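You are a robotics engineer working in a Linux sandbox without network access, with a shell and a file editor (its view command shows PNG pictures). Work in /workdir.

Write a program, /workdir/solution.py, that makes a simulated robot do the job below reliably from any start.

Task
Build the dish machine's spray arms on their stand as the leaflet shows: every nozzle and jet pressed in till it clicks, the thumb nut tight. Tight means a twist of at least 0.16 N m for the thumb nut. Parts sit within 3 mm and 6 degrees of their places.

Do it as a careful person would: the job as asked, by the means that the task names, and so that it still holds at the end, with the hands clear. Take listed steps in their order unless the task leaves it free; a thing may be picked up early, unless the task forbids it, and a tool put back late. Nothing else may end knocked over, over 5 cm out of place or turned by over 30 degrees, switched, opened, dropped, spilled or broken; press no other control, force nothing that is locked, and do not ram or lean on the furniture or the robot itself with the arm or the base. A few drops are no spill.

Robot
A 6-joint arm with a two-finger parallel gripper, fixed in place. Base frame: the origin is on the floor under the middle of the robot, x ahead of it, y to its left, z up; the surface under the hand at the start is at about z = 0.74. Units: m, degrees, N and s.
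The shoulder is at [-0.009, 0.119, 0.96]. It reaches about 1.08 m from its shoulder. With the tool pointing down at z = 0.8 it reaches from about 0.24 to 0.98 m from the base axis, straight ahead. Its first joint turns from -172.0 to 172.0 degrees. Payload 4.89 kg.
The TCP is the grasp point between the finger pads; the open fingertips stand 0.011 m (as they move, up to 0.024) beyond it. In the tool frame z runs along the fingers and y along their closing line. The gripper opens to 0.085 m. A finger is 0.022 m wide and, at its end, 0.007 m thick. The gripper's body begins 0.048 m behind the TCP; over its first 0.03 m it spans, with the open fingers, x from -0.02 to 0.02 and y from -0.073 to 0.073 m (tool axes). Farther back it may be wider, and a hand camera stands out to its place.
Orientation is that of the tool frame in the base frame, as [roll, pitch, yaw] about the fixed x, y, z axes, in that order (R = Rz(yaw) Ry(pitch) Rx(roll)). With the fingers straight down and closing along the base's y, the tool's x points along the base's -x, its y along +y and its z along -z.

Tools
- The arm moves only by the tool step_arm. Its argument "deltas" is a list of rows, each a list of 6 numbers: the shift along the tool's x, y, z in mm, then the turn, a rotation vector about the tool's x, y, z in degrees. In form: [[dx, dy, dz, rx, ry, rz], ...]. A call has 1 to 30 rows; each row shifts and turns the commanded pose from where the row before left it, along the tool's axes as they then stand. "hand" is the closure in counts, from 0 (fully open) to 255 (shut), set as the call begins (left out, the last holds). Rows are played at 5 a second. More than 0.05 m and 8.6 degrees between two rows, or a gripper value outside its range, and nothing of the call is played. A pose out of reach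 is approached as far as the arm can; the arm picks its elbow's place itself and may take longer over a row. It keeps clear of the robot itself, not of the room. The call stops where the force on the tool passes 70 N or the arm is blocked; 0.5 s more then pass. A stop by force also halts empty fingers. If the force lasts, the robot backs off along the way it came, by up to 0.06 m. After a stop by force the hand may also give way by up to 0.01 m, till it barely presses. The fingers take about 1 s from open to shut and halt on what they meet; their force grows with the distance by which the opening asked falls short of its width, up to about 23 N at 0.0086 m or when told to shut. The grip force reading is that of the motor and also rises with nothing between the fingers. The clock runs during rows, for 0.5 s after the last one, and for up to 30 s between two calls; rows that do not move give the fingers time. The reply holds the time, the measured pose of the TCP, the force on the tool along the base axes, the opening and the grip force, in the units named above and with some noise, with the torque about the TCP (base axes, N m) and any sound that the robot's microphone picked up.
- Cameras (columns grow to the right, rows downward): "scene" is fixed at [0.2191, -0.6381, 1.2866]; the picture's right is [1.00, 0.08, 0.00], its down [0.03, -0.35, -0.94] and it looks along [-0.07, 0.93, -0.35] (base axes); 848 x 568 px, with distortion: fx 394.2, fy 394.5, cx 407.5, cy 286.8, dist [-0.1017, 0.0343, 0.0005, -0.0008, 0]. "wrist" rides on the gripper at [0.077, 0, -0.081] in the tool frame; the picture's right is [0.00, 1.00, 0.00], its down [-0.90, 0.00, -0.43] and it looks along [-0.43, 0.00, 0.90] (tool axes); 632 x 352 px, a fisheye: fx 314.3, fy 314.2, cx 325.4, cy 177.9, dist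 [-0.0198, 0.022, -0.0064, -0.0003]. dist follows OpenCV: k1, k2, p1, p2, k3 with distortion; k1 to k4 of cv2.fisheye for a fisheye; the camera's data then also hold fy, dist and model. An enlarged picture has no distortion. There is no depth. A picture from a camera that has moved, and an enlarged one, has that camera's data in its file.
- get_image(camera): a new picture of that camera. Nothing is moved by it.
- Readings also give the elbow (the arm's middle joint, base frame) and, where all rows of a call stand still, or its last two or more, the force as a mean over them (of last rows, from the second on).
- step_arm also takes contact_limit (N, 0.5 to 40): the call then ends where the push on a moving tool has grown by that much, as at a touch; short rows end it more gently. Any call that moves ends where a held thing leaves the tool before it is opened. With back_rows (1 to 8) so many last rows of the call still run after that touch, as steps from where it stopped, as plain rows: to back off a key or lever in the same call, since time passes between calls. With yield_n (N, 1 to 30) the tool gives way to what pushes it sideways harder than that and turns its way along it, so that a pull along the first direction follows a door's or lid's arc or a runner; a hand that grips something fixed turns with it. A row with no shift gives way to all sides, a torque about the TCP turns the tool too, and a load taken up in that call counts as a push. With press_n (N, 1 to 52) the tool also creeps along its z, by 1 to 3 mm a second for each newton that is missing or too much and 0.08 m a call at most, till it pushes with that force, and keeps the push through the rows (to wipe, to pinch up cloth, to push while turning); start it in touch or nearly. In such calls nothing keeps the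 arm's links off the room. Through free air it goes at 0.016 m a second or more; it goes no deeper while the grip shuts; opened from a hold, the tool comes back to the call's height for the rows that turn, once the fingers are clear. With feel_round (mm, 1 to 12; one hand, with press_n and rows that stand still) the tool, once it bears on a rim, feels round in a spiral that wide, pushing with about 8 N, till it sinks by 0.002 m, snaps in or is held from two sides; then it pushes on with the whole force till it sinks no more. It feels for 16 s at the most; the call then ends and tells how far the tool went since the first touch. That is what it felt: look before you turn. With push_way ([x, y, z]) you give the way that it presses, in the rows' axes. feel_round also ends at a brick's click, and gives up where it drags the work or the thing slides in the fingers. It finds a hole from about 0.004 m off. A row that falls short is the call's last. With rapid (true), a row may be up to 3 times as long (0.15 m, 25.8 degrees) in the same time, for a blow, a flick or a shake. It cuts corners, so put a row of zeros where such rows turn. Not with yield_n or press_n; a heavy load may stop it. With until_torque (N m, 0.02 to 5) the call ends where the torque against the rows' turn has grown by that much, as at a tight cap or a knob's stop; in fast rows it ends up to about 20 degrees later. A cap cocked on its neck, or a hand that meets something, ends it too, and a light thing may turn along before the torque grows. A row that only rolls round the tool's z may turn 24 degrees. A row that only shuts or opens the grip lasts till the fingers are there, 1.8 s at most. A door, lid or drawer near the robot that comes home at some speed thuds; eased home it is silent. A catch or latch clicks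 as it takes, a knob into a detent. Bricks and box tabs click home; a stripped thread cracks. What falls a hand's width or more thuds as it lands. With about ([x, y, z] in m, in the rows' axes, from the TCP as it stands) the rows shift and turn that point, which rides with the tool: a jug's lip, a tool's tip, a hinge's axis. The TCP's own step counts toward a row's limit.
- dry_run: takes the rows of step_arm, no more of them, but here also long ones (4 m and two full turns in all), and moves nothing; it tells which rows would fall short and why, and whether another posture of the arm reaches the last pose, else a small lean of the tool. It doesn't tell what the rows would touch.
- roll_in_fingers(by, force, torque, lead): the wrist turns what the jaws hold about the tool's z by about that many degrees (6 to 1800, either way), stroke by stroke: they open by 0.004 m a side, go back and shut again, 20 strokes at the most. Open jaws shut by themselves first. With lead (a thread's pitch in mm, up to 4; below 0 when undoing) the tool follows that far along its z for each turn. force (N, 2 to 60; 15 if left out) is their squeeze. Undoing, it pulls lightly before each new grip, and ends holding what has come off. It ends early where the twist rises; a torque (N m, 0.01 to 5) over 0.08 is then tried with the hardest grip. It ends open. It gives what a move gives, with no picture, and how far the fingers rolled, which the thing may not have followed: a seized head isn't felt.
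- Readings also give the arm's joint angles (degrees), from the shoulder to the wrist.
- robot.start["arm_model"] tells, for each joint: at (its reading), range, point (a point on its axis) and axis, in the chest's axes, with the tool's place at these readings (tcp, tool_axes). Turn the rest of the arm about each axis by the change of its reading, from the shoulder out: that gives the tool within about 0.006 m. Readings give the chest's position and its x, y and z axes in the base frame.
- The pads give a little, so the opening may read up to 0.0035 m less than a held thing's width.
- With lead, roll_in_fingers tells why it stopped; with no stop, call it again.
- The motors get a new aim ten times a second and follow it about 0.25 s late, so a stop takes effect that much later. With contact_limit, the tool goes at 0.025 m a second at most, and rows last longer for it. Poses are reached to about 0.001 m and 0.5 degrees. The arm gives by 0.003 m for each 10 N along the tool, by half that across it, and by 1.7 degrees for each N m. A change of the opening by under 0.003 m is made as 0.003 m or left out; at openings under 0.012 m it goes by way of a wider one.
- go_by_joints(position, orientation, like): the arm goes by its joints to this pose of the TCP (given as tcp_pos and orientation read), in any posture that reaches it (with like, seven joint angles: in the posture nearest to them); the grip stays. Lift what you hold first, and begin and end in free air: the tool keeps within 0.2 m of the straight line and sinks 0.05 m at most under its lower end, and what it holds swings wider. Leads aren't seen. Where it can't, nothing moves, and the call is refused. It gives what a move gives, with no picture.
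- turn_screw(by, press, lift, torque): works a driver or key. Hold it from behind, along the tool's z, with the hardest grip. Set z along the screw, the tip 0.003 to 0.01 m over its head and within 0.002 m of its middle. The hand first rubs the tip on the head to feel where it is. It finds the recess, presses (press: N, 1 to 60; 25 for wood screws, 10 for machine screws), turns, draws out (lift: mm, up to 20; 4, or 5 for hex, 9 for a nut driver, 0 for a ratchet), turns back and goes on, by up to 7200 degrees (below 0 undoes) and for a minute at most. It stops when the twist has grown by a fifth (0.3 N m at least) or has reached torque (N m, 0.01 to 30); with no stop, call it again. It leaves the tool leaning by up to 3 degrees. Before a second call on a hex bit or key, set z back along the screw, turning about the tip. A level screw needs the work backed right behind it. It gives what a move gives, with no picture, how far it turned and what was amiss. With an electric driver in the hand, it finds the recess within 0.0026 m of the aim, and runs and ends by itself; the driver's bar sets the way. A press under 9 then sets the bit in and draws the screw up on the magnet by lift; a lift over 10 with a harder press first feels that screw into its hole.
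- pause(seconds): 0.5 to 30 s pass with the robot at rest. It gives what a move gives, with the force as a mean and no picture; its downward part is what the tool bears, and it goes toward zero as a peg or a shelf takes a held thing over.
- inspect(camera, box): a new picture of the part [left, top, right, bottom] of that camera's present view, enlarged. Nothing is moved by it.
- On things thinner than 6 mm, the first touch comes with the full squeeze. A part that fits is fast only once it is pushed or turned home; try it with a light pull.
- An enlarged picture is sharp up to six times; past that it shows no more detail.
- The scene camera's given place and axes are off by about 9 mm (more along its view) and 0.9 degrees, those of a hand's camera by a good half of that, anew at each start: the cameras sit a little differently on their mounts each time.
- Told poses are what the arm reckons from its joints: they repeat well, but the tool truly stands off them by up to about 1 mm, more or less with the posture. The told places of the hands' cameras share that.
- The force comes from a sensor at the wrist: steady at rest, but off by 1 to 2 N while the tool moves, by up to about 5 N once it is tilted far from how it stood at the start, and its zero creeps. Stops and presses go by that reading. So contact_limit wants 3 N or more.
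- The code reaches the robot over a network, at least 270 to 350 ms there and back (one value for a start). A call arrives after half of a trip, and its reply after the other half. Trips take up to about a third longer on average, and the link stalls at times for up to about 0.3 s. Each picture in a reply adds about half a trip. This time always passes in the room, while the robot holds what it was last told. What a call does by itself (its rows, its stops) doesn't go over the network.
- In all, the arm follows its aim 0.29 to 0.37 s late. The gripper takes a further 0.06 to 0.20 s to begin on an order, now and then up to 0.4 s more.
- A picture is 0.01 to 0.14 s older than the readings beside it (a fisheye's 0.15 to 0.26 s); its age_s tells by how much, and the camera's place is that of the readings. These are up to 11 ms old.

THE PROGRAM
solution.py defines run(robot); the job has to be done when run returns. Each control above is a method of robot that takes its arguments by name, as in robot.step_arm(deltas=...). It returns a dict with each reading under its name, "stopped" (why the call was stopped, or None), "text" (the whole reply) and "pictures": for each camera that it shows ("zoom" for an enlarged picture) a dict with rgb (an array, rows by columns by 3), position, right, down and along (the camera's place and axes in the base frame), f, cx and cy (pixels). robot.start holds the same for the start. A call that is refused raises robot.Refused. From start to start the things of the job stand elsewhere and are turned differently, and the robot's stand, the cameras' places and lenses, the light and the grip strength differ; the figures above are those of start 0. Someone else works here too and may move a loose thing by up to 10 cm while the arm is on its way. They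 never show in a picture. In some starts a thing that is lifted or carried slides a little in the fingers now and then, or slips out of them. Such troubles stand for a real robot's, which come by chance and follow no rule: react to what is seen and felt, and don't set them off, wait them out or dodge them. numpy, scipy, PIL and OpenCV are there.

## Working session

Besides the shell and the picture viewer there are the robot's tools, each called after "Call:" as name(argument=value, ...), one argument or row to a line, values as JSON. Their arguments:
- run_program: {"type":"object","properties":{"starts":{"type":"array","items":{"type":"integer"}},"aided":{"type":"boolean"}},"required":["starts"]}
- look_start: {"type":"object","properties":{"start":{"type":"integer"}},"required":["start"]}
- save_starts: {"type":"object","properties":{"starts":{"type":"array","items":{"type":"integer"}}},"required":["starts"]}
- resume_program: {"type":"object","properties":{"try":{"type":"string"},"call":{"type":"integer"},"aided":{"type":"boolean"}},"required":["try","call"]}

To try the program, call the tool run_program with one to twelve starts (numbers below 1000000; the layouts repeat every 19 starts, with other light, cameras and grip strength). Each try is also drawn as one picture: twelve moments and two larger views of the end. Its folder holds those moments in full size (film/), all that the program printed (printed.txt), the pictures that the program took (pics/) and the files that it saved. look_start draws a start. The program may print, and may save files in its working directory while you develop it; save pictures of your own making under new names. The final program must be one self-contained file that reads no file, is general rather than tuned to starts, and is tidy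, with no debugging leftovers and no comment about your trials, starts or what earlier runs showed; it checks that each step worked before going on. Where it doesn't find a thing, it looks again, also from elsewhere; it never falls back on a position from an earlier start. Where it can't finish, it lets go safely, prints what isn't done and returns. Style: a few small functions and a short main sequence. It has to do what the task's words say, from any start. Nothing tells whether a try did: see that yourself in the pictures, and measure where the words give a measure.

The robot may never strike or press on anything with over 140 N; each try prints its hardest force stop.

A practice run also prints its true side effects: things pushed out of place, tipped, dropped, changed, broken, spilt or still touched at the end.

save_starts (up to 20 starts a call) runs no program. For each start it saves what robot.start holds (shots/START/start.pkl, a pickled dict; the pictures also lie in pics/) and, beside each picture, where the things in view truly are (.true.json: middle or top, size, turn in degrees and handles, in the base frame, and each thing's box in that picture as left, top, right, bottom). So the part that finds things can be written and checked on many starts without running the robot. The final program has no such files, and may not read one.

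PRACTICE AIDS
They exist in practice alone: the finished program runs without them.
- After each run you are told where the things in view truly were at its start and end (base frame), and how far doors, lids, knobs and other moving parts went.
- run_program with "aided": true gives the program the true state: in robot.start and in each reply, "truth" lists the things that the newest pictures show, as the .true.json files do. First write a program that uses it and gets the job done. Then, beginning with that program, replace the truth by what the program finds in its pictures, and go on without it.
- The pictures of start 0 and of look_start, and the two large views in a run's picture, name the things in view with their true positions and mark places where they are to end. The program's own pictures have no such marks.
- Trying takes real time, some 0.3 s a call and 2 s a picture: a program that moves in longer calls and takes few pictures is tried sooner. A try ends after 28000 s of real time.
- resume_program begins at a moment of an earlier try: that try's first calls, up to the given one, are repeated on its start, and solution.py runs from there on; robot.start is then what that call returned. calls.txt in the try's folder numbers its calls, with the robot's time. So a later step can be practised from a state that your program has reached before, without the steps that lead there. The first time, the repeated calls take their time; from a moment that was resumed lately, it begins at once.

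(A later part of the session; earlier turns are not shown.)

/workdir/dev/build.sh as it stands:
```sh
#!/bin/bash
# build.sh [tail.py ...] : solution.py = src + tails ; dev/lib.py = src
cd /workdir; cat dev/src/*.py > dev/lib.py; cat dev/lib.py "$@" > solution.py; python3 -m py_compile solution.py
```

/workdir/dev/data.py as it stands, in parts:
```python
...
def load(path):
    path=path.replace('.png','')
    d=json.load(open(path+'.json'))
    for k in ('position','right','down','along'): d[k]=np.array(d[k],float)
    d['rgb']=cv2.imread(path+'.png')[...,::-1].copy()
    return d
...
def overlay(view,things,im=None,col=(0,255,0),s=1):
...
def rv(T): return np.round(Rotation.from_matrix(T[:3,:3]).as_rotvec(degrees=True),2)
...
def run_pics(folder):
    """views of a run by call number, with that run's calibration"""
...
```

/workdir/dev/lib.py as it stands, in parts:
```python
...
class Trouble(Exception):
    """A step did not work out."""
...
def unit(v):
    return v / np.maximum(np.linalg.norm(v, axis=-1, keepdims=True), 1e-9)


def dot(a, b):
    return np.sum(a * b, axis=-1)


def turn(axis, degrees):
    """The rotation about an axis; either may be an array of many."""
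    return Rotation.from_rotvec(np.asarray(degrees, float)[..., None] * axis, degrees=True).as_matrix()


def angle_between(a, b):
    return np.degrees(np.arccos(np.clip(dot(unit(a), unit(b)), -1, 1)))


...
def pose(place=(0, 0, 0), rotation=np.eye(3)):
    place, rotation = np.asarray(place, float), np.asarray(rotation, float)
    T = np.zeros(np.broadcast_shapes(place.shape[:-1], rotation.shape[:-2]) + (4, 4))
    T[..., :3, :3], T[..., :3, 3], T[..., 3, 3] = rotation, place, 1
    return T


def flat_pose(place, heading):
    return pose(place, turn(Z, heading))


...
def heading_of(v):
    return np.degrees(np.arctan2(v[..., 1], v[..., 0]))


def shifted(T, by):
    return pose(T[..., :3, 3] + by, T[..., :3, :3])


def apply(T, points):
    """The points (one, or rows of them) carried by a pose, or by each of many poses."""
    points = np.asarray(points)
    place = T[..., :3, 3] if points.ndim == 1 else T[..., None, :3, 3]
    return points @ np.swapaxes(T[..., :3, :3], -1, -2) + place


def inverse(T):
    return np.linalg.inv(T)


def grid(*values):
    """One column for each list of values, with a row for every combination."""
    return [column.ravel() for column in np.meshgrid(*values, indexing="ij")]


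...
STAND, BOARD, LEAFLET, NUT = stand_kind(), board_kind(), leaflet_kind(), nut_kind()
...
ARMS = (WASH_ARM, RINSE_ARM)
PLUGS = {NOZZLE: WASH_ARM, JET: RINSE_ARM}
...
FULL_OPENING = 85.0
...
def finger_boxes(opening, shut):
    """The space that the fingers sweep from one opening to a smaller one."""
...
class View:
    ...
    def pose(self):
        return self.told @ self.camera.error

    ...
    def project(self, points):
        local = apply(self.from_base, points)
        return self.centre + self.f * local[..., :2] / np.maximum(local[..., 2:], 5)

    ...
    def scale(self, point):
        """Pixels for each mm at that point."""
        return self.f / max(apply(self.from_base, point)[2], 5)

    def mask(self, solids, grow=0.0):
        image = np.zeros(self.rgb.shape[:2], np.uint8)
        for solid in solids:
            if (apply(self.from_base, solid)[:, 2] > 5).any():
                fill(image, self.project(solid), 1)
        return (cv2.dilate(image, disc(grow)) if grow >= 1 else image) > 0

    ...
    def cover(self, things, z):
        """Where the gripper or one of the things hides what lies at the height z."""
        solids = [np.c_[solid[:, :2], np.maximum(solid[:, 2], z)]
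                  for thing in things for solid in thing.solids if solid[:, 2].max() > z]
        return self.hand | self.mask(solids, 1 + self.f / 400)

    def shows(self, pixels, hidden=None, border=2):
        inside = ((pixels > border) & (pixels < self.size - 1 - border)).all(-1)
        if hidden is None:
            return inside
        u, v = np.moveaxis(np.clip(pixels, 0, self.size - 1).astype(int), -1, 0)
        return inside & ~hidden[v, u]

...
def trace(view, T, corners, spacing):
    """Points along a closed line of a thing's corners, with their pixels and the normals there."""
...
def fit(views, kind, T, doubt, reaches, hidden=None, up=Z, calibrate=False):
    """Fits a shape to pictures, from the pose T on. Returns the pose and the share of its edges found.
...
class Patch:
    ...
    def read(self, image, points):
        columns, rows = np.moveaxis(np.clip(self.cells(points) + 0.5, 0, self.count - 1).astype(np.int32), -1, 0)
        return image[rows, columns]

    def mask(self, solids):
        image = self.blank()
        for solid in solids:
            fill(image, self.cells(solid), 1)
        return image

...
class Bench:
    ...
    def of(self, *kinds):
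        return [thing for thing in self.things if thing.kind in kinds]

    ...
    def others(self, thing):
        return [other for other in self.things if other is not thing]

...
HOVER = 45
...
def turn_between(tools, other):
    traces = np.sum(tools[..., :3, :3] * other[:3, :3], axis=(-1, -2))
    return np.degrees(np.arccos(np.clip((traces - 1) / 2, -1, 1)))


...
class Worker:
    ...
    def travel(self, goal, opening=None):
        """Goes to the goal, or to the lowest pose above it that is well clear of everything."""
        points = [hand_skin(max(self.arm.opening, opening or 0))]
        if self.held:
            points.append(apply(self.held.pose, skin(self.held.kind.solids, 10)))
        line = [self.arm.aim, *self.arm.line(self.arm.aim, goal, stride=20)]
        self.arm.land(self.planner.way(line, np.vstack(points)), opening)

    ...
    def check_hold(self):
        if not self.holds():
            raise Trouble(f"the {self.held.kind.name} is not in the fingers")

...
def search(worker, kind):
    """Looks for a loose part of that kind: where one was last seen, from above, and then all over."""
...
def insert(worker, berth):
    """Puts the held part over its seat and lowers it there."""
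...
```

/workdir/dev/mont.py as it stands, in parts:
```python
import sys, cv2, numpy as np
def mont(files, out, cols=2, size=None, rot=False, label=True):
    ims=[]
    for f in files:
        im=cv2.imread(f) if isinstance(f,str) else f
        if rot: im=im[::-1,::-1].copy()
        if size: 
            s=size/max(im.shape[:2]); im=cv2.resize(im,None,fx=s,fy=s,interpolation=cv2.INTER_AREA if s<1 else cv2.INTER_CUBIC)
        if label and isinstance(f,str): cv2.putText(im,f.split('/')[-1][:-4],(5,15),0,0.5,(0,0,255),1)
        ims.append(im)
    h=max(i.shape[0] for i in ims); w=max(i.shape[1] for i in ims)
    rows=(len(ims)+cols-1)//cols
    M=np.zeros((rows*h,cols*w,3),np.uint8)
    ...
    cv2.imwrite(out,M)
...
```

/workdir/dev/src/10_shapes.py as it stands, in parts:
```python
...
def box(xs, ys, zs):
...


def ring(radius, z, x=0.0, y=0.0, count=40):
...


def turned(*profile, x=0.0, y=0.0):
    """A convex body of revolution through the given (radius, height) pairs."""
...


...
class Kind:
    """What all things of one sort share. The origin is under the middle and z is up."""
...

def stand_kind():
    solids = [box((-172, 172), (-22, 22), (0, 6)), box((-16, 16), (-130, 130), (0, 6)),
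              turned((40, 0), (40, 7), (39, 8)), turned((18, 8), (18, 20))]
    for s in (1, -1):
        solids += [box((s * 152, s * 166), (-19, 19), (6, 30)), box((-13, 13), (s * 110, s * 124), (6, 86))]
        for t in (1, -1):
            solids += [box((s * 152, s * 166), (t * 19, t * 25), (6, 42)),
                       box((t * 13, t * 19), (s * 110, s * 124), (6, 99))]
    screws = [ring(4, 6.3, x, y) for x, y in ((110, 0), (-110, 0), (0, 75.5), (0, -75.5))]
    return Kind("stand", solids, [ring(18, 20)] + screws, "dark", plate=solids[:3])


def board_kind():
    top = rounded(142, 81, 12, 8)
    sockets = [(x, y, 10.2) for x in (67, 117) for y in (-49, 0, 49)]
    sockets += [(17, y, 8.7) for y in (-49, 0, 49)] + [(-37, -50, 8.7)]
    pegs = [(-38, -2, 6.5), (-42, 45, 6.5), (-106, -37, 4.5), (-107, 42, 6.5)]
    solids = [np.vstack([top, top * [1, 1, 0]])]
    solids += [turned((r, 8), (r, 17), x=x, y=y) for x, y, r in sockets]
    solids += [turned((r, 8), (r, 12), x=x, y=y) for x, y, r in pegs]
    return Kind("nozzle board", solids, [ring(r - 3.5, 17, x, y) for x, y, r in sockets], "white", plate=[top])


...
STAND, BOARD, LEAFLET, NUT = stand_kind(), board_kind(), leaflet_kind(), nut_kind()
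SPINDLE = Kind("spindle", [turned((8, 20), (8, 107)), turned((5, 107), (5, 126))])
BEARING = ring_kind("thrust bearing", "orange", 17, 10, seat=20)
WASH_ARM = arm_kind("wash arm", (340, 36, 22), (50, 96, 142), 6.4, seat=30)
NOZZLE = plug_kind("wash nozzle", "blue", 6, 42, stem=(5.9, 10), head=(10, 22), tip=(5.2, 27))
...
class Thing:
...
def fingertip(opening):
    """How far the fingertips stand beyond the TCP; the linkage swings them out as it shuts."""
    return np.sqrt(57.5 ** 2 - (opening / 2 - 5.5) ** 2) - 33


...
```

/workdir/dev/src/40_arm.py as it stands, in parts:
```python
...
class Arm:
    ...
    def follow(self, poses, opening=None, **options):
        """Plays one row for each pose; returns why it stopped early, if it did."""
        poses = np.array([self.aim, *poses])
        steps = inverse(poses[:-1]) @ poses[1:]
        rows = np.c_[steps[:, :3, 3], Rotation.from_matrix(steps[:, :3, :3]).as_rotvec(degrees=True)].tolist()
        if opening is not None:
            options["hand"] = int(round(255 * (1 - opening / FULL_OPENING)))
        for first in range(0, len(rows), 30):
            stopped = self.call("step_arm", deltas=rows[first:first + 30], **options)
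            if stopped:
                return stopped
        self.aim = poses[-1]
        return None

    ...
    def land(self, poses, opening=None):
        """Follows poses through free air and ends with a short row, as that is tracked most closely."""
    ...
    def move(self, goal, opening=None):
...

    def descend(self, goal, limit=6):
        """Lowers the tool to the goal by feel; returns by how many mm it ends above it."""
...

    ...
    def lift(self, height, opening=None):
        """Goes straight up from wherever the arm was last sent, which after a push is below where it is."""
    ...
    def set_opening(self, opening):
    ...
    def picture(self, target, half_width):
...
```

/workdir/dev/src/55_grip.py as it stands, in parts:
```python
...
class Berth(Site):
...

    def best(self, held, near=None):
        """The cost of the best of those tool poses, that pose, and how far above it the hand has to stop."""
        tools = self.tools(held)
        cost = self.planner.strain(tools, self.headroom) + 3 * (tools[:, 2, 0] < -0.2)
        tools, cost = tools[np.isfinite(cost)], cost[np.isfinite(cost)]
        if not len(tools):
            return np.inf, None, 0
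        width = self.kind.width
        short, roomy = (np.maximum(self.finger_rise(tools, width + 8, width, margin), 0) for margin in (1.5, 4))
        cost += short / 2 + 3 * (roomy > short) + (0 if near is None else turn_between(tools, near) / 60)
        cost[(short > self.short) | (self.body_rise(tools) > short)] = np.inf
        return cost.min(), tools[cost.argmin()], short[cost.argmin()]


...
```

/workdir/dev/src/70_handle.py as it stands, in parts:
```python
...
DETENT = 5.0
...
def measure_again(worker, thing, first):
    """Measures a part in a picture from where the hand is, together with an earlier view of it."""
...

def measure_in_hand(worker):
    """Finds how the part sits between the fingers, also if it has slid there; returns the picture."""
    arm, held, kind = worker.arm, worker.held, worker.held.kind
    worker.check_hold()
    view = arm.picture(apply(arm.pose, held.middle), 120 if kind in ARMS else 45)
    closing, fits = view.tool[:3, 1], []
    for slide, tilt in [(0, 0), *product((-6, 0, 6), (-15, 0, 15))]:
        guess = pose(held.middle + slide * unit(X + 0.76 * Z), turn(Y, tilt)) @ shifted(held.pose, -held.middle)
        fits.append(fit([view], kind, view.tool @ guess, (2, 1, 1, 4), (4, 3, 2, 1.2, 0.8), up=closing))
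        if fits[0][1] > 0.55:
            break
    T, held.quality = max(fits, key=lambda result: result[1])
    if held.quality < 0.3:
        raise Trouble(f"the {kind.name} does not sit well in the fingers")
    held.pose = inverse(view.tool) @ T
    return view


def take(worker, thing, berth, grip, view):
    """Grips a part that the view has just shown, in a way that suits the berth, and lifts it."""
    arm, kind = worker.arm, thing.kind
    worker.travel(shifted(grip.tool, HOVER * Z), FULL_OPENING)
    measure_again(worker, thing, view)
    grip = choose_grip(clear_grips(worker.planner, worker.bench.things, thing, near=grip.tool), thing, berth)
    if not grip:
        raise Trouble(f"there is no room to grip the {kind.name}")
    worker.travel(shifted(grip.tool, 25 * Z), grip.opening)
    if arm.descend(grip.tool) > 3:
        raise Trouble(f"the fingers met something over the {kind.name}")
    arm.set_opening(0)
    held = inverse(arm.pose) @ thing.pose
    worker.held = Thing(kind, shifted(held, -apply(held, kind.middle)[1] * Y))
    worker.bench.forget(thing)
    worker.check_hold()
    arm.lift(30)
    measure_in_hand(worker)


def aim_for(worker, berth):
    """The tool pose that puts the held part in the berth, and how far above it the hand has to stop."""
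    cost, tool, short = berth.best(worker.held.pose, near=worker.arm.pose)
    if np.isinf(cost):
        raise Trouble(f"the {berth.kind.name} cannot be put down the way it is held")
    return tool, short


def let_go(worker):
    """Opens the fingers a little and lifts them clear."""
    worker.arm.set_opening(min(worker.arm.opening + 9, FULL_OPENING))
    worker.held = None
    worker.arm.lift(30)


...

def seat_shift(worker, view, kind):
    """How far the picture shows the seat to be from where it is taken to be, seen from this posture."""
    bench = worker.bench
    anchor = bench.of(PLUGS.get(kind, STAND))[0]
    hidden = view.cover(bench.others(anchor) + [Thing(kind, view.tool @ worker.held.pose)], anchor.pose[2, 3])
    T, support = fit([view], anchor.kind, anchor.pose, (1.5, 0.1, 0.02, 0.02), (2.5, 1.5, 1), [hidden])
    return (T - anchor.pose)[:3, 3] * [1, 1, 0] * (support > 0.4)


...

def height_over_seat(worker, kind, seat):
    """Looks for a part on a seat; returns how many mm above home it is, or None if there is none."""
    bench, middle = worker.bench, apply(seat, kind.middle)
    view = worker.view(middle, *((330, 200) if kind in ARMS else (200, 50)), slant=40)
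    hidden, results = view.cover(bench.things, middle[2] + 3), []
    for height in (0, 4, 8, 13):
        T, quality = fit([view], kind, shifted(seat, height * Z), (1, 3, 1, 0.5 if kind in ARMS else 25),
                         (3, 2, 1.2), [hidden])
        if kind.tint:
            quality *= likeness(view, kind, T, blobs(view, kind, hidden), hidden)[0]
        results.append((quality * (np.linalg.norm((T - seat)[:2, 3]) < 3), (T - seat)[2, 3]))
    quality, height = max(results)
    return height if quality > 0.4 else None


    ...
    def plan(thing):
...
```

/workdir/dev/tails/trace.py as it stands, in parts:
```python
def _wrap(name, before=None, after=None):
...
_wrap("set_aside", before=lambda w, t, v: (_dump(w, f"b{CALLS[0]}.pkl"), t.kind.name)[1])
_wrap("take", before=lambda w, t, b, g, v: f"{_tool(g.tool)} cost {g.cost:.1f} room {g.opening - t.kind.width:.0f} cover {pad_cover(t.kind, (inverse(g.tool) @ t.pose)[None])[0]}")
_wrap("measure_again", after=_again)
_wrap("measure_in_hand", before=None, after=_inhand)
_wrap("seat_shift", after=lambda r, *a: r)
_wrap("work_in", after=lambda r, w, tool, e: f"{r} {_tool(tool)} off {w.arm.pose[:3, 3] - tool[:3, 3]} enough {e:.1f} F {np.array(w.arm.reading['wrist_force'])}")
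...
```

```bash
cd /workdir && python3 - <<'EOF'
import re
p='dev/src/10_shapes.py'; s=open(p).read()
old=s[s.index('def stand_kind'):s.index('def board_kind')]
new='''def stand_kind():
    solids = [box((-172, 172), (-22, 22), (0.9, 6)), box((-16, 16), (-127.5, 127.5), (0.9, 6)),
              turned((40, 0.9), (40, 7), (39, 8)), turned((18.1, 8), (18.1, 20))]
    for s in (1, -1):
        solids += [box((s * 154, s * 166), (-19.5, 19.5), (6, 30)), box((-13.5, 13.5), (s * 112, s * 124), (6, 86))]
        for t in (1, -1):
            solids += [box((s * 154, s * 166), (t * 19.5, t * 25.7), (6, 42.3)),
                       box((t * 13.5, t * 19.7), (s * 112, s * 124), (6, 98.5))]
    screws = [ring(4, 7.3, x, y) for x, y in ((110, 0), (-110, 0), (0, 75), (0, -75))]
    return Kind("stand", solids, [ring(18.1, 20)] + screws, "dark", plate=solids[:3])


'''
s=s.replace(old,new).replace('(50, 96, 142), 6.4','(50, 95, 140), 6.3')
open(p,'w').write(s)
EOF
dev/build.sh; cat > dev/t_lag.py <<'EOF'
import sys; sys.path.insert(0,'/workdir/dev')
from data import *
np.set_printoptions(precision=2,suppress=True,linewidth=220)
for n in (0,5,11):
    d,th=run_pics(f'/workdir/runs/020_start{n}'); vs=list(d.values()); cam=vs[0].camera
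    E,T,p=pickle.load(open(f'/workdir/v/dims{n}.pkl','rb'))
    T=flat_pose([*T[:2,3],741],heading_of(T[:3,0]))
    # six calibration views only, level free
    for sel,name in ((vs[1:7],'six'),(vs[7:],'all')):
        cam.error=np.eye(4)@pose(E[:3,3]+[2,2,2],E[:3,:3])
        S,q=fit(sel,STAND,shifted(T,-Z),(2,3,0.002,1),(4,3,2,2,1,1,1),[v.hand for v in sel],calibrate=True)
        print(n,name,S[:3,3],heading_of(S[:3,0]).round(2),cam.error[:3,3],rv(cam.error),round(q,2))
    for a,b in zip(vs[7:],vs[8:]):
        if np.linalg.norm(a.told[:3,3]-b.told[:3,3])<3:
            A,B=(fit([v],STAND,S,(2,2,0.002,0.01),(2,1,1),[v.hand])[0] for v in (a,b))
            print('   pair told',(b.told-a.told)[:3,3],'fit',(A-S)[:3,3],(B-S)[:3,3])
    if n==0:
        tip=apply(S,Z*115); sel=[v for v in vs[7:] if v.shows(v.project(tip),v.hand,60) and v.scale(tip)>2.4]
        sel.sort(key=lambda v:-angle_between(tip-v.pose[:3,3],-Z))
        ims=[]
        for v in sel[:6]:
            s=6; im=overlay(v,[Thing(Kind('s',SPINDLE.solids,[ring(5,126),ring(8,107)]),S)],s=s); u,w=(v.project(tip)*s).astype(int); h=int(22*v.scale(tip)*s)
            raw=cv2.resize(v.rgb[...,::-1],None,fx=s,fy=s,interpolation=cv2.INTER_CUBIC)
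            ims.append(cv2.addWeighted(im,.5,raw,.5,0)[max(w-h,0):w+h,max(u-h,0):u+h])
        mont(ims,'/workdir/v/t2.png',3,520)
EOF
python3 dev/t_lag.py
```

```text
0 six [579.92 368.35 740.73] 135.04 [ -0.94   6.72 -13.44] [-0.68  0.11 -0.11] 0.74
0 all [579.97 368.18 740.86] 135.03 [ -0.94   6.76 -13.24] [-0.66  0.1  -0.1 ] 0.7
   pair told [0. 0. 0.] fit [0.12 0.06 0.01] [ 0.1   0.1  -0.02]
   pair told [0. 0. 0.] fit [ 0.15 -0.08 -0.07] [ 0.15 -0.09 -0.13]
   pair told [0.  0.  0.1] fit [ 0.81  0.66 -1.66] [ 0.87  0.76 -1.63]
   pair told [0. 0. 0.] fit [-0.05 -0.02  0.41] [-0.07 -0.    0.39]
   pair told [0. 0. 0.] fit [-0.48 -0.24 -0.71] [-0.5  -0.23 -0.73]
   pair told [0. 0. 0.] fit [-0.07 -0.   -0.28] [-0.08 -0.02 -0.29]
5 six [614.53 262.05 740.25] 135.03 [ 3.14  4.88 -0.54] [ 0.48 -0.44  0.43] 0.77
5 all [614.53 262.16 741.04] 135.06 [ 2.99  5.32 -0.95] [ 0.52 -0.42  0.4 ] 0.72
   pair told [0.  0.1 0. ] fit [ 0.07  0.08 -0.54] [ 0.09  0.17 -0.59]
   pair told [0.  0.  0.1] fit [0.08 0.04 0.29] [0.1  0.03 0.35]
   pair told [0. 0. 0.] fit [ 0.2  -0.04  0.44] [ 0.2  -0.05  0.42]
   pair told [0. 0. 0.] fit [ 0.23  0.06 -0.41] [ 0.22  0.03 -0.5 ]
   pair told [0.1 0.  0. ] fit [ 0.13 -0.3   0.46] [ 0.2  -0.31  0.41]
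   pair told [0. 0. 0.] fit [ 0.14  0.11 -0.21] [ 0.15  0.11 -0.22]
11 six [579.23 226.23 740.73] 135.02 [-3.78 -1.78  4.3 ] [0.2  0.05 0.21] 0.75
11 all [579.25 226.26 741.04] 135.02 [-3.59 -1.61  4.36] [0.24 0.01 0.21] 0.72
   pair told [0. 0. 0.] fit [ 0.   -0.05 -0.36] [ 0.   -0.05 -0.38]
   pair told [0. 0. 0.] fit [-0.04 -0.02  0.32] [-0.07 -0.04  0.19]
   pair told [0. 0. 0.] fit [-0.13  0.12 -0.11] [-0.13  0.11 -0.1 ]
   pair told [0. 0. 0.] fit [ 0.08  0.02 -0.26] [ 0.06  0.04 -0.26]
   pair told [-0.1  0.   0. ] fit [0.22 0.22 0.05] [0.13 0.23 0.07]
   pair told [0. 0. 0.] fit [-0.25 -0.11 -0.33] [-0.23 -0.1  -0.39]
```

View /workdir/v/t2.png

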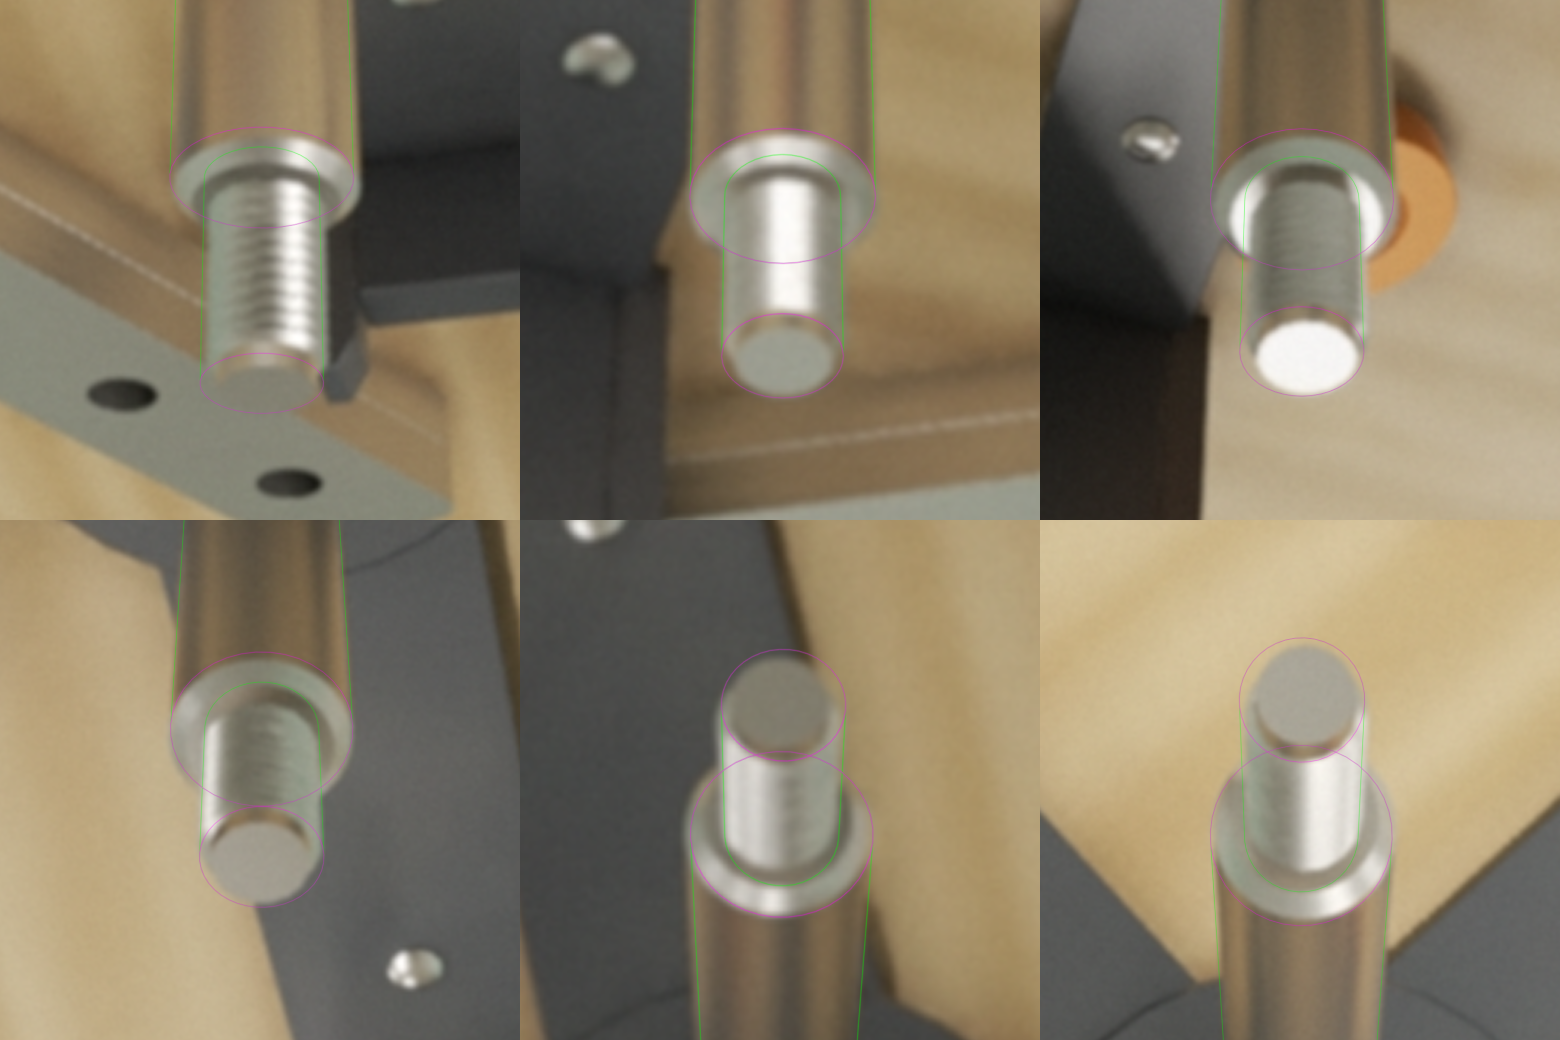

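```bash
cd /workdir && sed -i 's/- 5.5) \*\* 2) - 33$/- 5.5) ** 2) - 34.3/' dev/src/10_shapes.py && grep -n "34.3" dev/src/10_shapes.py && dev/build.sh && cat > dev/t_111.py <<'EOF'
import sys; sys.path.insert(0,'/workdir/dev')
from data import *
np.set_printoptions(precision=2,suppress=True,linewidth=220)
d,th=run_pics('/workdir/runs/016_start0'); vs=list(d.values()); cam=vs[0].camera
sel=vs[1:7]
S,q=fit(sel,STAND,flat_pose([*th[0].pose[:2,3],741],heading_of(th[0].pose[:3,0])),(2,.01,0.002,1),(4,3,2,2,1,1,1),[v.hand for v in sel],calibrate=True)
print(S[:3,3],cam.error[:3,3],rv(cam.error))
seat=S@pose(30*Z)
for c,mid,slant,hole in ((111,(-5.1,-.4,23),58,50),(147,(-6.1,-.4,21.9),60.4,-50),(170,(-5.4,-.4,22.2),59.5,95),(191,(-7,-.3,19.8),67.5,95),(231,(-5.4,-.3,19.6),66.7,95)):
    v=d[c]; v.opening=20
    H=pose(mid,turn(Y,180-slant))@pose(-NOZZLE.middle)
    T,q=fit([v],NOZZLE,v.tool@H,(2,1,1,4),(4,3,2,1.2,0.8),up=v.tool[:3,1])
    H=inverse(v.tool)@T
    hid=v.cover([Thing(NOZZLE,T),Thing(SPINDLE,S)],seat[2,3])
    A,qa=fit([v],WASH_ARM,seat,(1.5,0.1,0.02,0.3),(2.5,1.5,1),[hid])
    h=apply(A,np.array([hole,0,22.]))
    print(c,'mid',apply(H,NOZZLE.middle),'tilt from vertical',T[:2,2]*57.3,f'q{q:.2f}','arm shift at hole',(h-apply(seat,np.array([hole,0,22.])))[:2],f'q{qa:.2f}','tool xy for insertion',(v.tool[:3,3]+h-T[:3,3])[:2],'z contact',(v.tool[:3,3]+h-T[:3,3])[2].round(1), 'tool z',v.tool[:3,2])
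EOF
python3 dev/t_111.py
```

```text
150:    return np.sqrt(57.5 ** 2 - (opening / 2 - 5.5) ** 2) - 34.3
[579.92 368.33 741.  ] [ -0.84   6.43 -13.71] [-0.75  0.1  -0.12]
111 mid [-4.29  0.04 22.05] tilt from vertical [0.64 0.4 ] q0.67 arm shift at hole [-0.12 -1.14] q0.91 tool xy for insertion [544.83 419.2 ] z contact 824.3 tool z [-0.01 -0.85 -0.52]
147 mid [-5.19  0.07 20.9 ] tilt from vertical [-0.16  0.36] q0.78 arm shift at hole [0.07 0.25] q0.88 tool xy for insertion [630.36 329.17] z contact 823.9 tool z [-0.84  0.23 -0.49]
170 mid [-4.56  0.02 21.16] tilt from vertical [ 0.04 -0.09] q0.73 arm shift at hole [-0.64 -0.52] q0.81 tool xy for insertion [516.49 450.23] z contact 823.7 tool z [-0.23 -0.83 -0.51]
191 mid [-6.41  0.23 19.36] tilt from vertical [0.25 1.21] q0.57 arm shift at hole [ 0.33 -0.99] q0.75 tool xy for insertion [513.4  450.52] z contact 822.0 tool z [ 0.   -0.93 -0.36]
231 mid [-4.62  0.15 18.83] tilt from vertical [-0.06  0.68] q0.58 arm shift at hole [-0.39 -1.42] q0.85 tool xy for insertion [512.37 449.85] z contact 820.5 tool z [ 0.   -0.92 -0.38]
```

```bash
cd /workdir
python3 - <<'EOF'
def sub(p,a,b,new):
    s=open(p).read(); i=s.index(a); j=s.index(b,i) if b else len(s); open(p,'w').write(s[:i]+new+s[j:])
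def rep(p,a,b):
    s=open(p).read(); assert a in s,a; open(p,'w').write(s.replace(a,b))
H='dev/src/70_handle.py'
sub(H,'def measure_in_hand','def take','''def measure_in_hand(worker):
    """Finds how the part sits between the fingers, also if it has slid there; returns the picture."""
    arm, held, kind = worker.arm, worker.held, worker.held.kind
    worker.check_hold()
    view = arm.picture(apply(arm.pose, held.middle), 120 if kind in ARMS else 45)
    hidden, fits = view.mask([apply(view.tool, b) for b in finger_boxes(kind.width - 1, kind.width - 1)]), []
    for slide, tilt in [(0, 0), *product((-6, 0, 6), (-15, 0, 15))]:
        guess = pose(held.middle + slide * unit(X + 0.76 * Z), turn(Y, tilt)) @ shifted(held.pose, -held.middle)
        fits.append(fit([view], kind, view.tool @ guess, (2, 1, 1, 4), (4, 3, 2, 1.2, 0.8), [hidden], view.tool[:3, 1]))
        if fits[0][1] > 0.65:
            break
    T, held.quality = max(fits, key=lambda result: result[1])
    if held.quality < 0.3:
        raise Trouble(f"the {kind.name} does not sit well in the fingers")
    held.pose = inverse(view.tool) @ T
    return view


''')
sub(H,'def take','    arm.set_opening(0)','''def take(worker, thing, grip, view):
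    """Grips a part that the view has just shown, and lifts it."""
    arm, kind = worker.arm, thing.kind
    worker.travel(shifted(grip.tool, HOVER * Z), FULL_OPENING)
    on_part = inverse(thing.pose) @ grip.tool
    measure_again(worker, thing, view)
    tool = thing.pose @ on_part
    worker.travel(shifted(tool, 25 * Z), grip.opening)
    if arm.descend(tool) > 3:
        raise Trouble(f"the fingers met something over the {kind.name}")
''')
rep(H,'take(worker, thing, berth, grip, view)','take(worker, thing, grip, view)')
rep(H,'berth.best(worker.held.pose, near=worker.arm.pose)','berth.best(worker.held.pose, worker.arm.pose, leeway=1.5 if berth.kind in PLUGS and berth.short > 1 else 5)')
sub(H,'def seat_shift','def height_over_seat','''def hole_shift(worker, view, kind, seat):
    """How far the picture shows an arm's hole to be from its place in the plan."""
    carrier = worker.bench.of(PLUGS[kind])[0]
    hidden = view.cover(worker.bench.others(carrier) + [Thing(kind, view.tool @ worker.held.pose)], carrier.top)
    T, support = fit([view], carrier.kind, carrier.pose, (1.5, 0.1, 0.02, 0.5), (3, 2, 1.2, 1), [hidden])
    return (T @ inverse(carrier.pose) @ seat - seat)[:3, 3] * [1, 1, 0] * (support > 0.4)


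def likeliest_offset(misses):
    """Where a hole most probably is, given the offsets at which it was not."""
    cells = np.stack(grid(np.linspace(-4, 4, 33), np.linspace(-4, 4, 33), [0]), 1)
    chance = np.exp(-dot(cells, cells) / 2.5)
    for miss in misses:
        chance *= 1 - 0.9 * np.exp(-(np.linalg.norm((cells - miss)[:, :2], axis=1) / 0.9) ** 4)
    return cells[chance.argmax()]


def sink(arm, goal, enough):
    """Lowers the tool as long as it gains depth, giving way to chamfers; returns the mm that are left."""
    left = arm.descend(goal, limit=4)
    for _ in range(12):
        if left < min(enough, 1):
            break
        before, left = left, arm.descend(shifted(arm.aim, (goal - arm.aim)[2, 3] * Z), limit=5)
        if before - left < 0.35:
            break
    return left


def work_in(worker, tool, enough):
    """Lowers the held part toward a pose, and tries beside it where it sticks; True if it gets low enough."""
    arm, goal, misses = worker.arm, tool, []
    for attempt in range(10):
        left = sink(arm, goal, enough)
        worker.check_hold()
        if left < enough:
            return True
        if worker.held.kind in ARMS and left < 18:
            spindle, angle = worker.bench.stand[:3, 3], 0.7 * (attempt // 2 + 1) * (-1) ** attempt
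            goal = pose(spindle, turn(Z, angle)) @ shifted(tool, -spindle)
        else:
            misses.append((arm.pose - tool)[:3, 3])
            goal = shifted(tool, likeliest_offset(misses))
        arm.land([shifted(arm.aim, 4 * Z), shifted(goal, (left + 2.5) * Z)])
    return False


def insert(worker, berth):
    """Puts the held part over its seat and lowers it there."""
    arm, kind = worker.arm, berth.kind
    entry = kind.band[0] if kind in PLUGS else SPINDLE.height - kind.seat
    for _ in range(4):
        worker.travel(shifted(aim_for(worker, berth)[0], (entry + 20) * Z))
        view = measure_in_hand(worker)
        tool, short = aim_for(worker, berth)
        if turn_between(tool, arm.pose) > 10:
            continue
        if kind in PLUGS:
            tool = shifted(tool, hole_shift(worker, view, kind, berth.poses[0]))
        arm.move(shifted(tool, (entry + 4) * Z))
        depth, enough = (max(short, 2), DETENT + 2.5) if kind in PLUGS else (short - 1, entry - 1 if kind is NUT else short + 4)
        if work_in(worker, shifted(tool, depth * Z), enough - depth):
            return let_go(worker)
        arm.lift(max(tool[2, 3] + entry + 20 - arm.pose[2, 3], 20))
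    raise Trouble(f"the {kind.name} would not go in")


''')
G='dev/src/55_grip.py'
rep(G,'def best(self, held, near=None):','def best(self, held, near=None, leeway=0.0):')
rep(G,'cost[(short > self.short) |','cost[(short > self.short + leeway) |')
rep('dev/src/40_arm.py','int(round(255 * (1 - opening / FULL_OPENING)))','int(round(255 * max(1 - opening / FULL_OPENING, 0)))')
rep(H,'min(worker.arm.opening + 9, FULL_OPENING)','worker.arm.opening + 9')
T='dev/tails/trace.py'
rep(T,'lambda w, t, b, g, v:','lambda w, t, g, v:')
rep(T,'_wrap("seat_shift", after=lambda r, *a: r)','_wrap("hole_shift", after=lambda r, *a: r)\n_wrap("sink", after=lambda r, arm, goal, e: f"left {r:.1f} at {(arm.pose - goal)[:2, 3]} F {np.array(arm.reading[\'wrist_force\'])}")')
EOF
sed -i 's/_wrap("sink", after=lambda r, arm, goal, e: f"left {r:.1f} at {(arm.pose - goal)\[:2, 3\]} F {np.array(arm.reading\[.wrist_force.\])}")/_wrap("sink", after=lambda r, arm, goal, e: f"left {r:.1f} at {arm.pose[:2, 3]} track {(arm.pose - goal)[:2, 3]}")/' dev/tails/trace.py
dev/build.sh dev/tails/log.py dev/tails/trace.py; grep -n sink dev/tails/trace.py
```

```text
59:_wrap("sink", after=lambda r, arm, goal, e: f"left {r:.1f} at {arm.pose[:2, 3]} track {(arm.pose - goal)[:2, 3]}")
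```

Call:
run_program(
  starts=[0,5],
)

```text
start 0: the program ran to its end; ended at 1717 s after 730 calls; force stops 0; side effects: wa nozzle0 on the floor; wa nozzle3 on the floor; wa nozzle5 on the floor; picture: runs/021_start0/film.png
truly, at the start (base frame, m): wash arm middle [0.582, 0.525, 0.751], turned -16.0 degrees; rinse arm middle [0.269, 0.591, 0.748], turned -135.0 degrees; thrust bearing middle [0.547, 0.293, 0.748], turned 2.0 degrees; spacer sleeve middle [0.813, 0.435, 0.757], turned 3.0 degrees; top washer middle [0.587, 0.135, 0.744], turned -27.0 degrees; wash nozzle middle [0.742, 0.285, 0.75], turned 115.0 degrees; wash nozzle middle [0.788, -0.046, 0.75], turned 56.0 degrees; wash nozzle middle [0.83, 0.009, 0.75], turned 51.0 degrees; wash nozzle middle [0.903, 0.276, 0.75], turned -95.0 degrees; wash nozzle middle [0.64, 0.152, 0.75], turned -23.0 degrees; wash nozzle middle [0.756, 0.245, 0.75], turned -70.0 degrees; rinse jet middle [0.723, 0.03, 0.756], turned 62.0 degrees; rinse jet middle [0.704, 0.355, 0.748], turned -150.0 degrees; rinse jet middle [0.849, 0.082, 0.756], turned 56.0 degrees; rinse jet middle [0.812, 0.133, 0.756], turned -140.0 degrees; thumb nut middle [0.919, 0.017, 0.749], turned -94.0 degrees
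truly, at the end (base frame, m): wash arm middle [0.58, 0.367, 0.781], turned -45.0 degrees; rinse arm middle [0.269, 0.591, 0.748], turned -135.0 degrees; thrust bearing middle [0.58, 0.367, 0.765], turned -176.0 degrees; spacer sleeve middle [0.813, 0.435, 0.757], turned 3.0 degrees; top washer middle [0.587, 0.135, 0.744], turned -27.0 degrees; wash nozzle middle [0.616, 0.332, 0.795], turned -3.0 degrees; wash nozzle middle [0.545, 0.403, 0.795], turned 76.0 degrees; wash nozzle middle [0.513, 0.434, 0.795], turned 93.0 degrees; rinse jet middle [0.723, 0.03, 0.756], turned 62.0 degrees; rinse jet middle [0.849, 0.082, 0.756], turned 56.0 degrees; rinse jet middle [0.812, 0.133, 0.756], turned -140.0 degrees; thumb nut middle [0.919, 0.017, 0.749], turned -94.0 degrees; jet brushes box middle [0.481, 1.047, 0.765], turned -50.0 degrees

[160] take lean 22U cost 3.7 room 10 cover 9.0
[162] measure_again -> wash nozzle [637.7 153.1 751.3] tilt 91 q0.86
[167] measure_in_hand -> mid [-6.8  0.1 19.9] slant 66.5 skew 0.3 q0.94 w20.1
[169] measure_in_hand -> mid [-6.6  0.1 19.6] slant 66.1 skew 0.2 q0.90 w20.1
[169] hole_shift -> [ 0.1 -0.   0. ]
[173] sink -> left 4.2 at [513.4 450.9] track [0.4 0.2]
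[173] work_in -> True lean 66T off [0.4 0.2 4.2] enough 5.5 F [-0.4  5.5  1.2]
[177] height_over_seat -> wash nozzle 4.4
[180]   push 20 {} moved [ 0.1  0.3 -0.2] z 832.8 F [-0.9 -1.5 20.1] 
[181] press_home -> ['snap']
[181] install -> DONE wash nozzle t 474 cpu 72
the wash nozzle is no longer there
[186] height_over_seat -> wash nozzle None
the wash nozzle is no longer there
[189] sweep 
[207] height_over_seat -> wash nozzle None
[209] examine -> wash nozzle [755.  248.1 751.2] tilt 89 q0.88
[209] set_aside wash nozzle
[209] take lean 39T cost 0.0 room 10 cover 9.5
[211] measure_again -> wash nozzle [755.6 248.1 748.6] tilt 89 q0.88
[216] measure_in_hand -> mid [ 0.5  0.1 19.1] slant 127.9 skew 0.6 q0.90 w19.5
[218] measure_in_hand -> mid [ 0.9  0.1 18.4] slant 127.8 skew 0.7 q0.90 w19.5
     text: mean force: [1.51, -3.57, -0.37] | joints allow a turn about the tool's z of: [130.0, -220.0] | heard: thud, thud, thud
the wash nozzle is no longer there
[227] height_over_seat -> wash nozzle None
[229] examine -> wash nozzle [903.5 279.4 751.1] tilt 92 q0.86
[229] set_aside wash nozzle
[229] take lean 28T cost 0.0 room 10 cover 10.5
[231] measure_again -> wash nozzle [903.5 278.9 752.6] tilt 90 q0.86
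[236] measure_in_hand -> mid [-0.   0.1 19.6] slant 121.4 skew 0.3 q0.99 w19.1
[238] measure_in_hand -> mid [ 0.4  0.1 19.1] slant 120.9 skew 0.4 q0.97 w19.1
     text: mean force: [0.9, -2.74, -0.08] | joints allow a turn about the tool's z of: [100.0, -240.0] | heard: thud, thud
the wash nozzle is no longer there
[247] height_over_seat -> wash nozzle None
[253] sweep 
no loose wash nozzle was found
[327] sweep 
[341] height_over_seat -> wash nozzle None
[347] sweep 
no loose wash nozzle was found
[410] height_over_seat -> wash nozzle None
[416] sweep 
no loose wash nozzle was found
[490] height_over_seat -> wash nozzle None
[496] sweep 
no loose wash nozzle was found
[569] sweep 
[583] height_over_seat -> wash nozzle None
[589] sweep 
no loose wash nozzle was found
[652] height_over_seat -> wash nozzle None
[658] sweep 
no loose wash nozzle was found
Not finished: the wash nozzle could not be fitted.

start 5: the program ran to its end; ended at 1050 s after 423 calls; force stops 0; side effects: none; picture: runs/021_start5/film.png
truly, at the start (base frame, m): wash arm middle [0.482, 0.457, 0.751], turned 46.0 degrees; rinse arm middle [0.307, 0.493, 0.748], turned -101.0 degrees; thrust bearing middle [0.87, -0.108, 0.745], turned 145.0 degrees; spacer sleeve middle [0.768, 0.3, 0.757], turned 154.0 degrees; top washer middle [1.017, 0.026, 0.744], turned -27.0 degrees; wash nozzle middle [0.607, 0.23, 0.758], turned 150.0 degrees; wash nozzle middle [0.68, 0.151, 0.75], turned 134.0 degrees; wash nozzle middle [0.704, 0.221, 0.75], turned 153.0 degrees; wash nozzle middle [0.624, 0.289, 0.758], turned -44.0 degrees; wash nozzle middle [0.786, 0.146, 0.75], turned 142.0 degrees; wash nozzle middle [0.718, -0.068, 0.75], turned -146.0 degrees; rinse jet middle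 [0.692, 0.098, 0.748], turned 67.0 degrees; rinse jet middle [0.714, 0.065, 0.748], turned 135.0 degrees; rinse jet middle [0.783, -0.08, 0.756], turned -45.0 degrees; rinse jet middle [0.75, -0.11, 0.748], turned -103.0 degrees; thumb nut middle [0.848, 0.237, 0.749], turned 134.0 degrees
truly, at the end (base frame, m): wash arm middle [0.615, 0.261, 0.781], turned 135.0 degrees; rinse arm middle [0.307, 0.493, 0.748], turned -101.0 degrees; thrust bearing middle [0.615, 0.262, 0.765], turned 80.0 degrees; spacer sleeve middle [0.768, 0.3, 0.757], turned 154.0 degrees; top washer middle [1.017, 0.026, 0.744], turned -27.0 degrees; wash nozzle middle [0.607, 0.23, 0.758], turned 149.0 degrees; wash nozzle middle [0.65, 0.226, 0.795], turned -17.0 degrees; wash nozzle middle [0.548, 0.329, 0.795], turned 151.0 degrees; wash nozzle middle [0.624, 0.289, 0.758], turned -44.0 degrees; wash nozzle middle [0.579, 0.297, 0.795], turned 169.0 degrees; wash nozzle middle [0.682, 0.194, 0.795], turned 31.0 degrees; rinse jet middle [0.692, 0.098, 0.748], turned 67.0 degrees; rinse jet middle [0.714, 0.065, 0.748], turned 135.0 degrees; rinse jet middle [0.784, -0.079, 0.756], turned 36.0 degrees; rinse jet middle [0.75, -0.11, 0.748], turned -103.0 degrees; thumb nut middle [0.848, 0.237, 0.749], turned 134.0 degrees
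 wash nozzle [454.8 486.9 750.9] tilt 91 q0.80
[308] measure_in_hand -> mid [-5.6  0.2 21.7] slant 58.6 skew 0.2 q0.97 w19.2
[310] measure_in_hand -> mid [-5.6  0.2 21.6] slant 58.5 skew 0.3 q0.92 w19.2
[312] measure_in_hand -> mid [-5.5  0.2 21.5] slant 58.5 skew 0.3 q0.95 w19.2
[312] hole_shift -> [-0.1 -0.2  0. ]
[315] sink -> left 9.2 at [696.1 190.7] track [-0.3  0.3]
[319] sink -> left 4.7 at [697.5 189.9] track [0.6 0. ]
[319] work_in -> True lean 59T off [ 1.1 -0.5  4.7] enough 5.5 F [-0.6 -0.6 -0.7]
[323] height_over_seat -> wash nozzle 6.3
[326]   push 20 {} moved [ 0.5  0.3 -3. ] z 832.6 F [-3.5 -0.4 19.1] 
[327] press_home -> ['snap']
[327] install -> DONE wash nozzle t 832 cpu 125
[329] examine -> wash nozzle [621.9 290.9 759. ] tilt 91 q0.61
[329] set_aside wash nozzle
there is no room to grip the wash nozzle
[332] height_over_seat -> wash nozzle None
[334] examine -> wash nozzle [604.9 228.3 758.9] tilt 94 q0.80
[334] set_aside wash nozzle
there is no room to grip the wash nozzle
[335] sweep 
[353] height_over_seat -> wash nozzle None
[355] examine -> wash nozzle [621.8 290.6 758.9] tilt 93 q0.51
[355] set_aside wash nozzle
there is no room to grip the wash nozzle
[358] height_over_seat -> wash nozzle None
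[360] examine -> wash nozzle [604.4 227.8 759. ] tilt 88 q0.95
[360] set_aside wash nozzle
there is no room to grip the wash nozzle
[363] height_over_seat -> wash nozzle None
[365] examine -> wash nozzle [621.9 290.3 759.1] tilt 89 q0.77
[365] set_aside wash nozzle
there is no room to grip the wash nozzle
[366] sweep 
[384] height_over_seat -> wash nozzle None
[386] examine -> wash nozzle [604.6 227.9 758.8] tilt 91 q0.95
[386] set_aside wash nozzle
there is no room to grip the wash nozzle
[389] height_over_seat -> wash nozzle None
[391] examine -> wash nozzle [622.2 290.7 759. ] tilt 94 q0.61
[391] set_aside wash nozzle
there is no room to grip the wash nozzle
[394] height_over_seat -> wash nozzle None
[396] examine -> wash nozzle [604.5 227.8 759. ] tilt 92 q0.92
[396] set_aside wash nozzle
there is no room to grip the wash nozzle
[397] sweep 
[415] height_over_seat -> wash nozzle None
[417] examine -> wash nozzle [621.6 290.9 758.9] tilt 95 q0.63
[417] set_aside wash nozzle
there is no room to grip the wash nozzle
[420] height_over_seat -> wash nozzle None
[422] examine -> wash nozzle [604.3 228.4 758.9] tilt 90 q0.95
[422] set_aside wash nozzle
there is no room to grip the wash nozzle
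Not finished: the wash nozzle could not be fitted.
```

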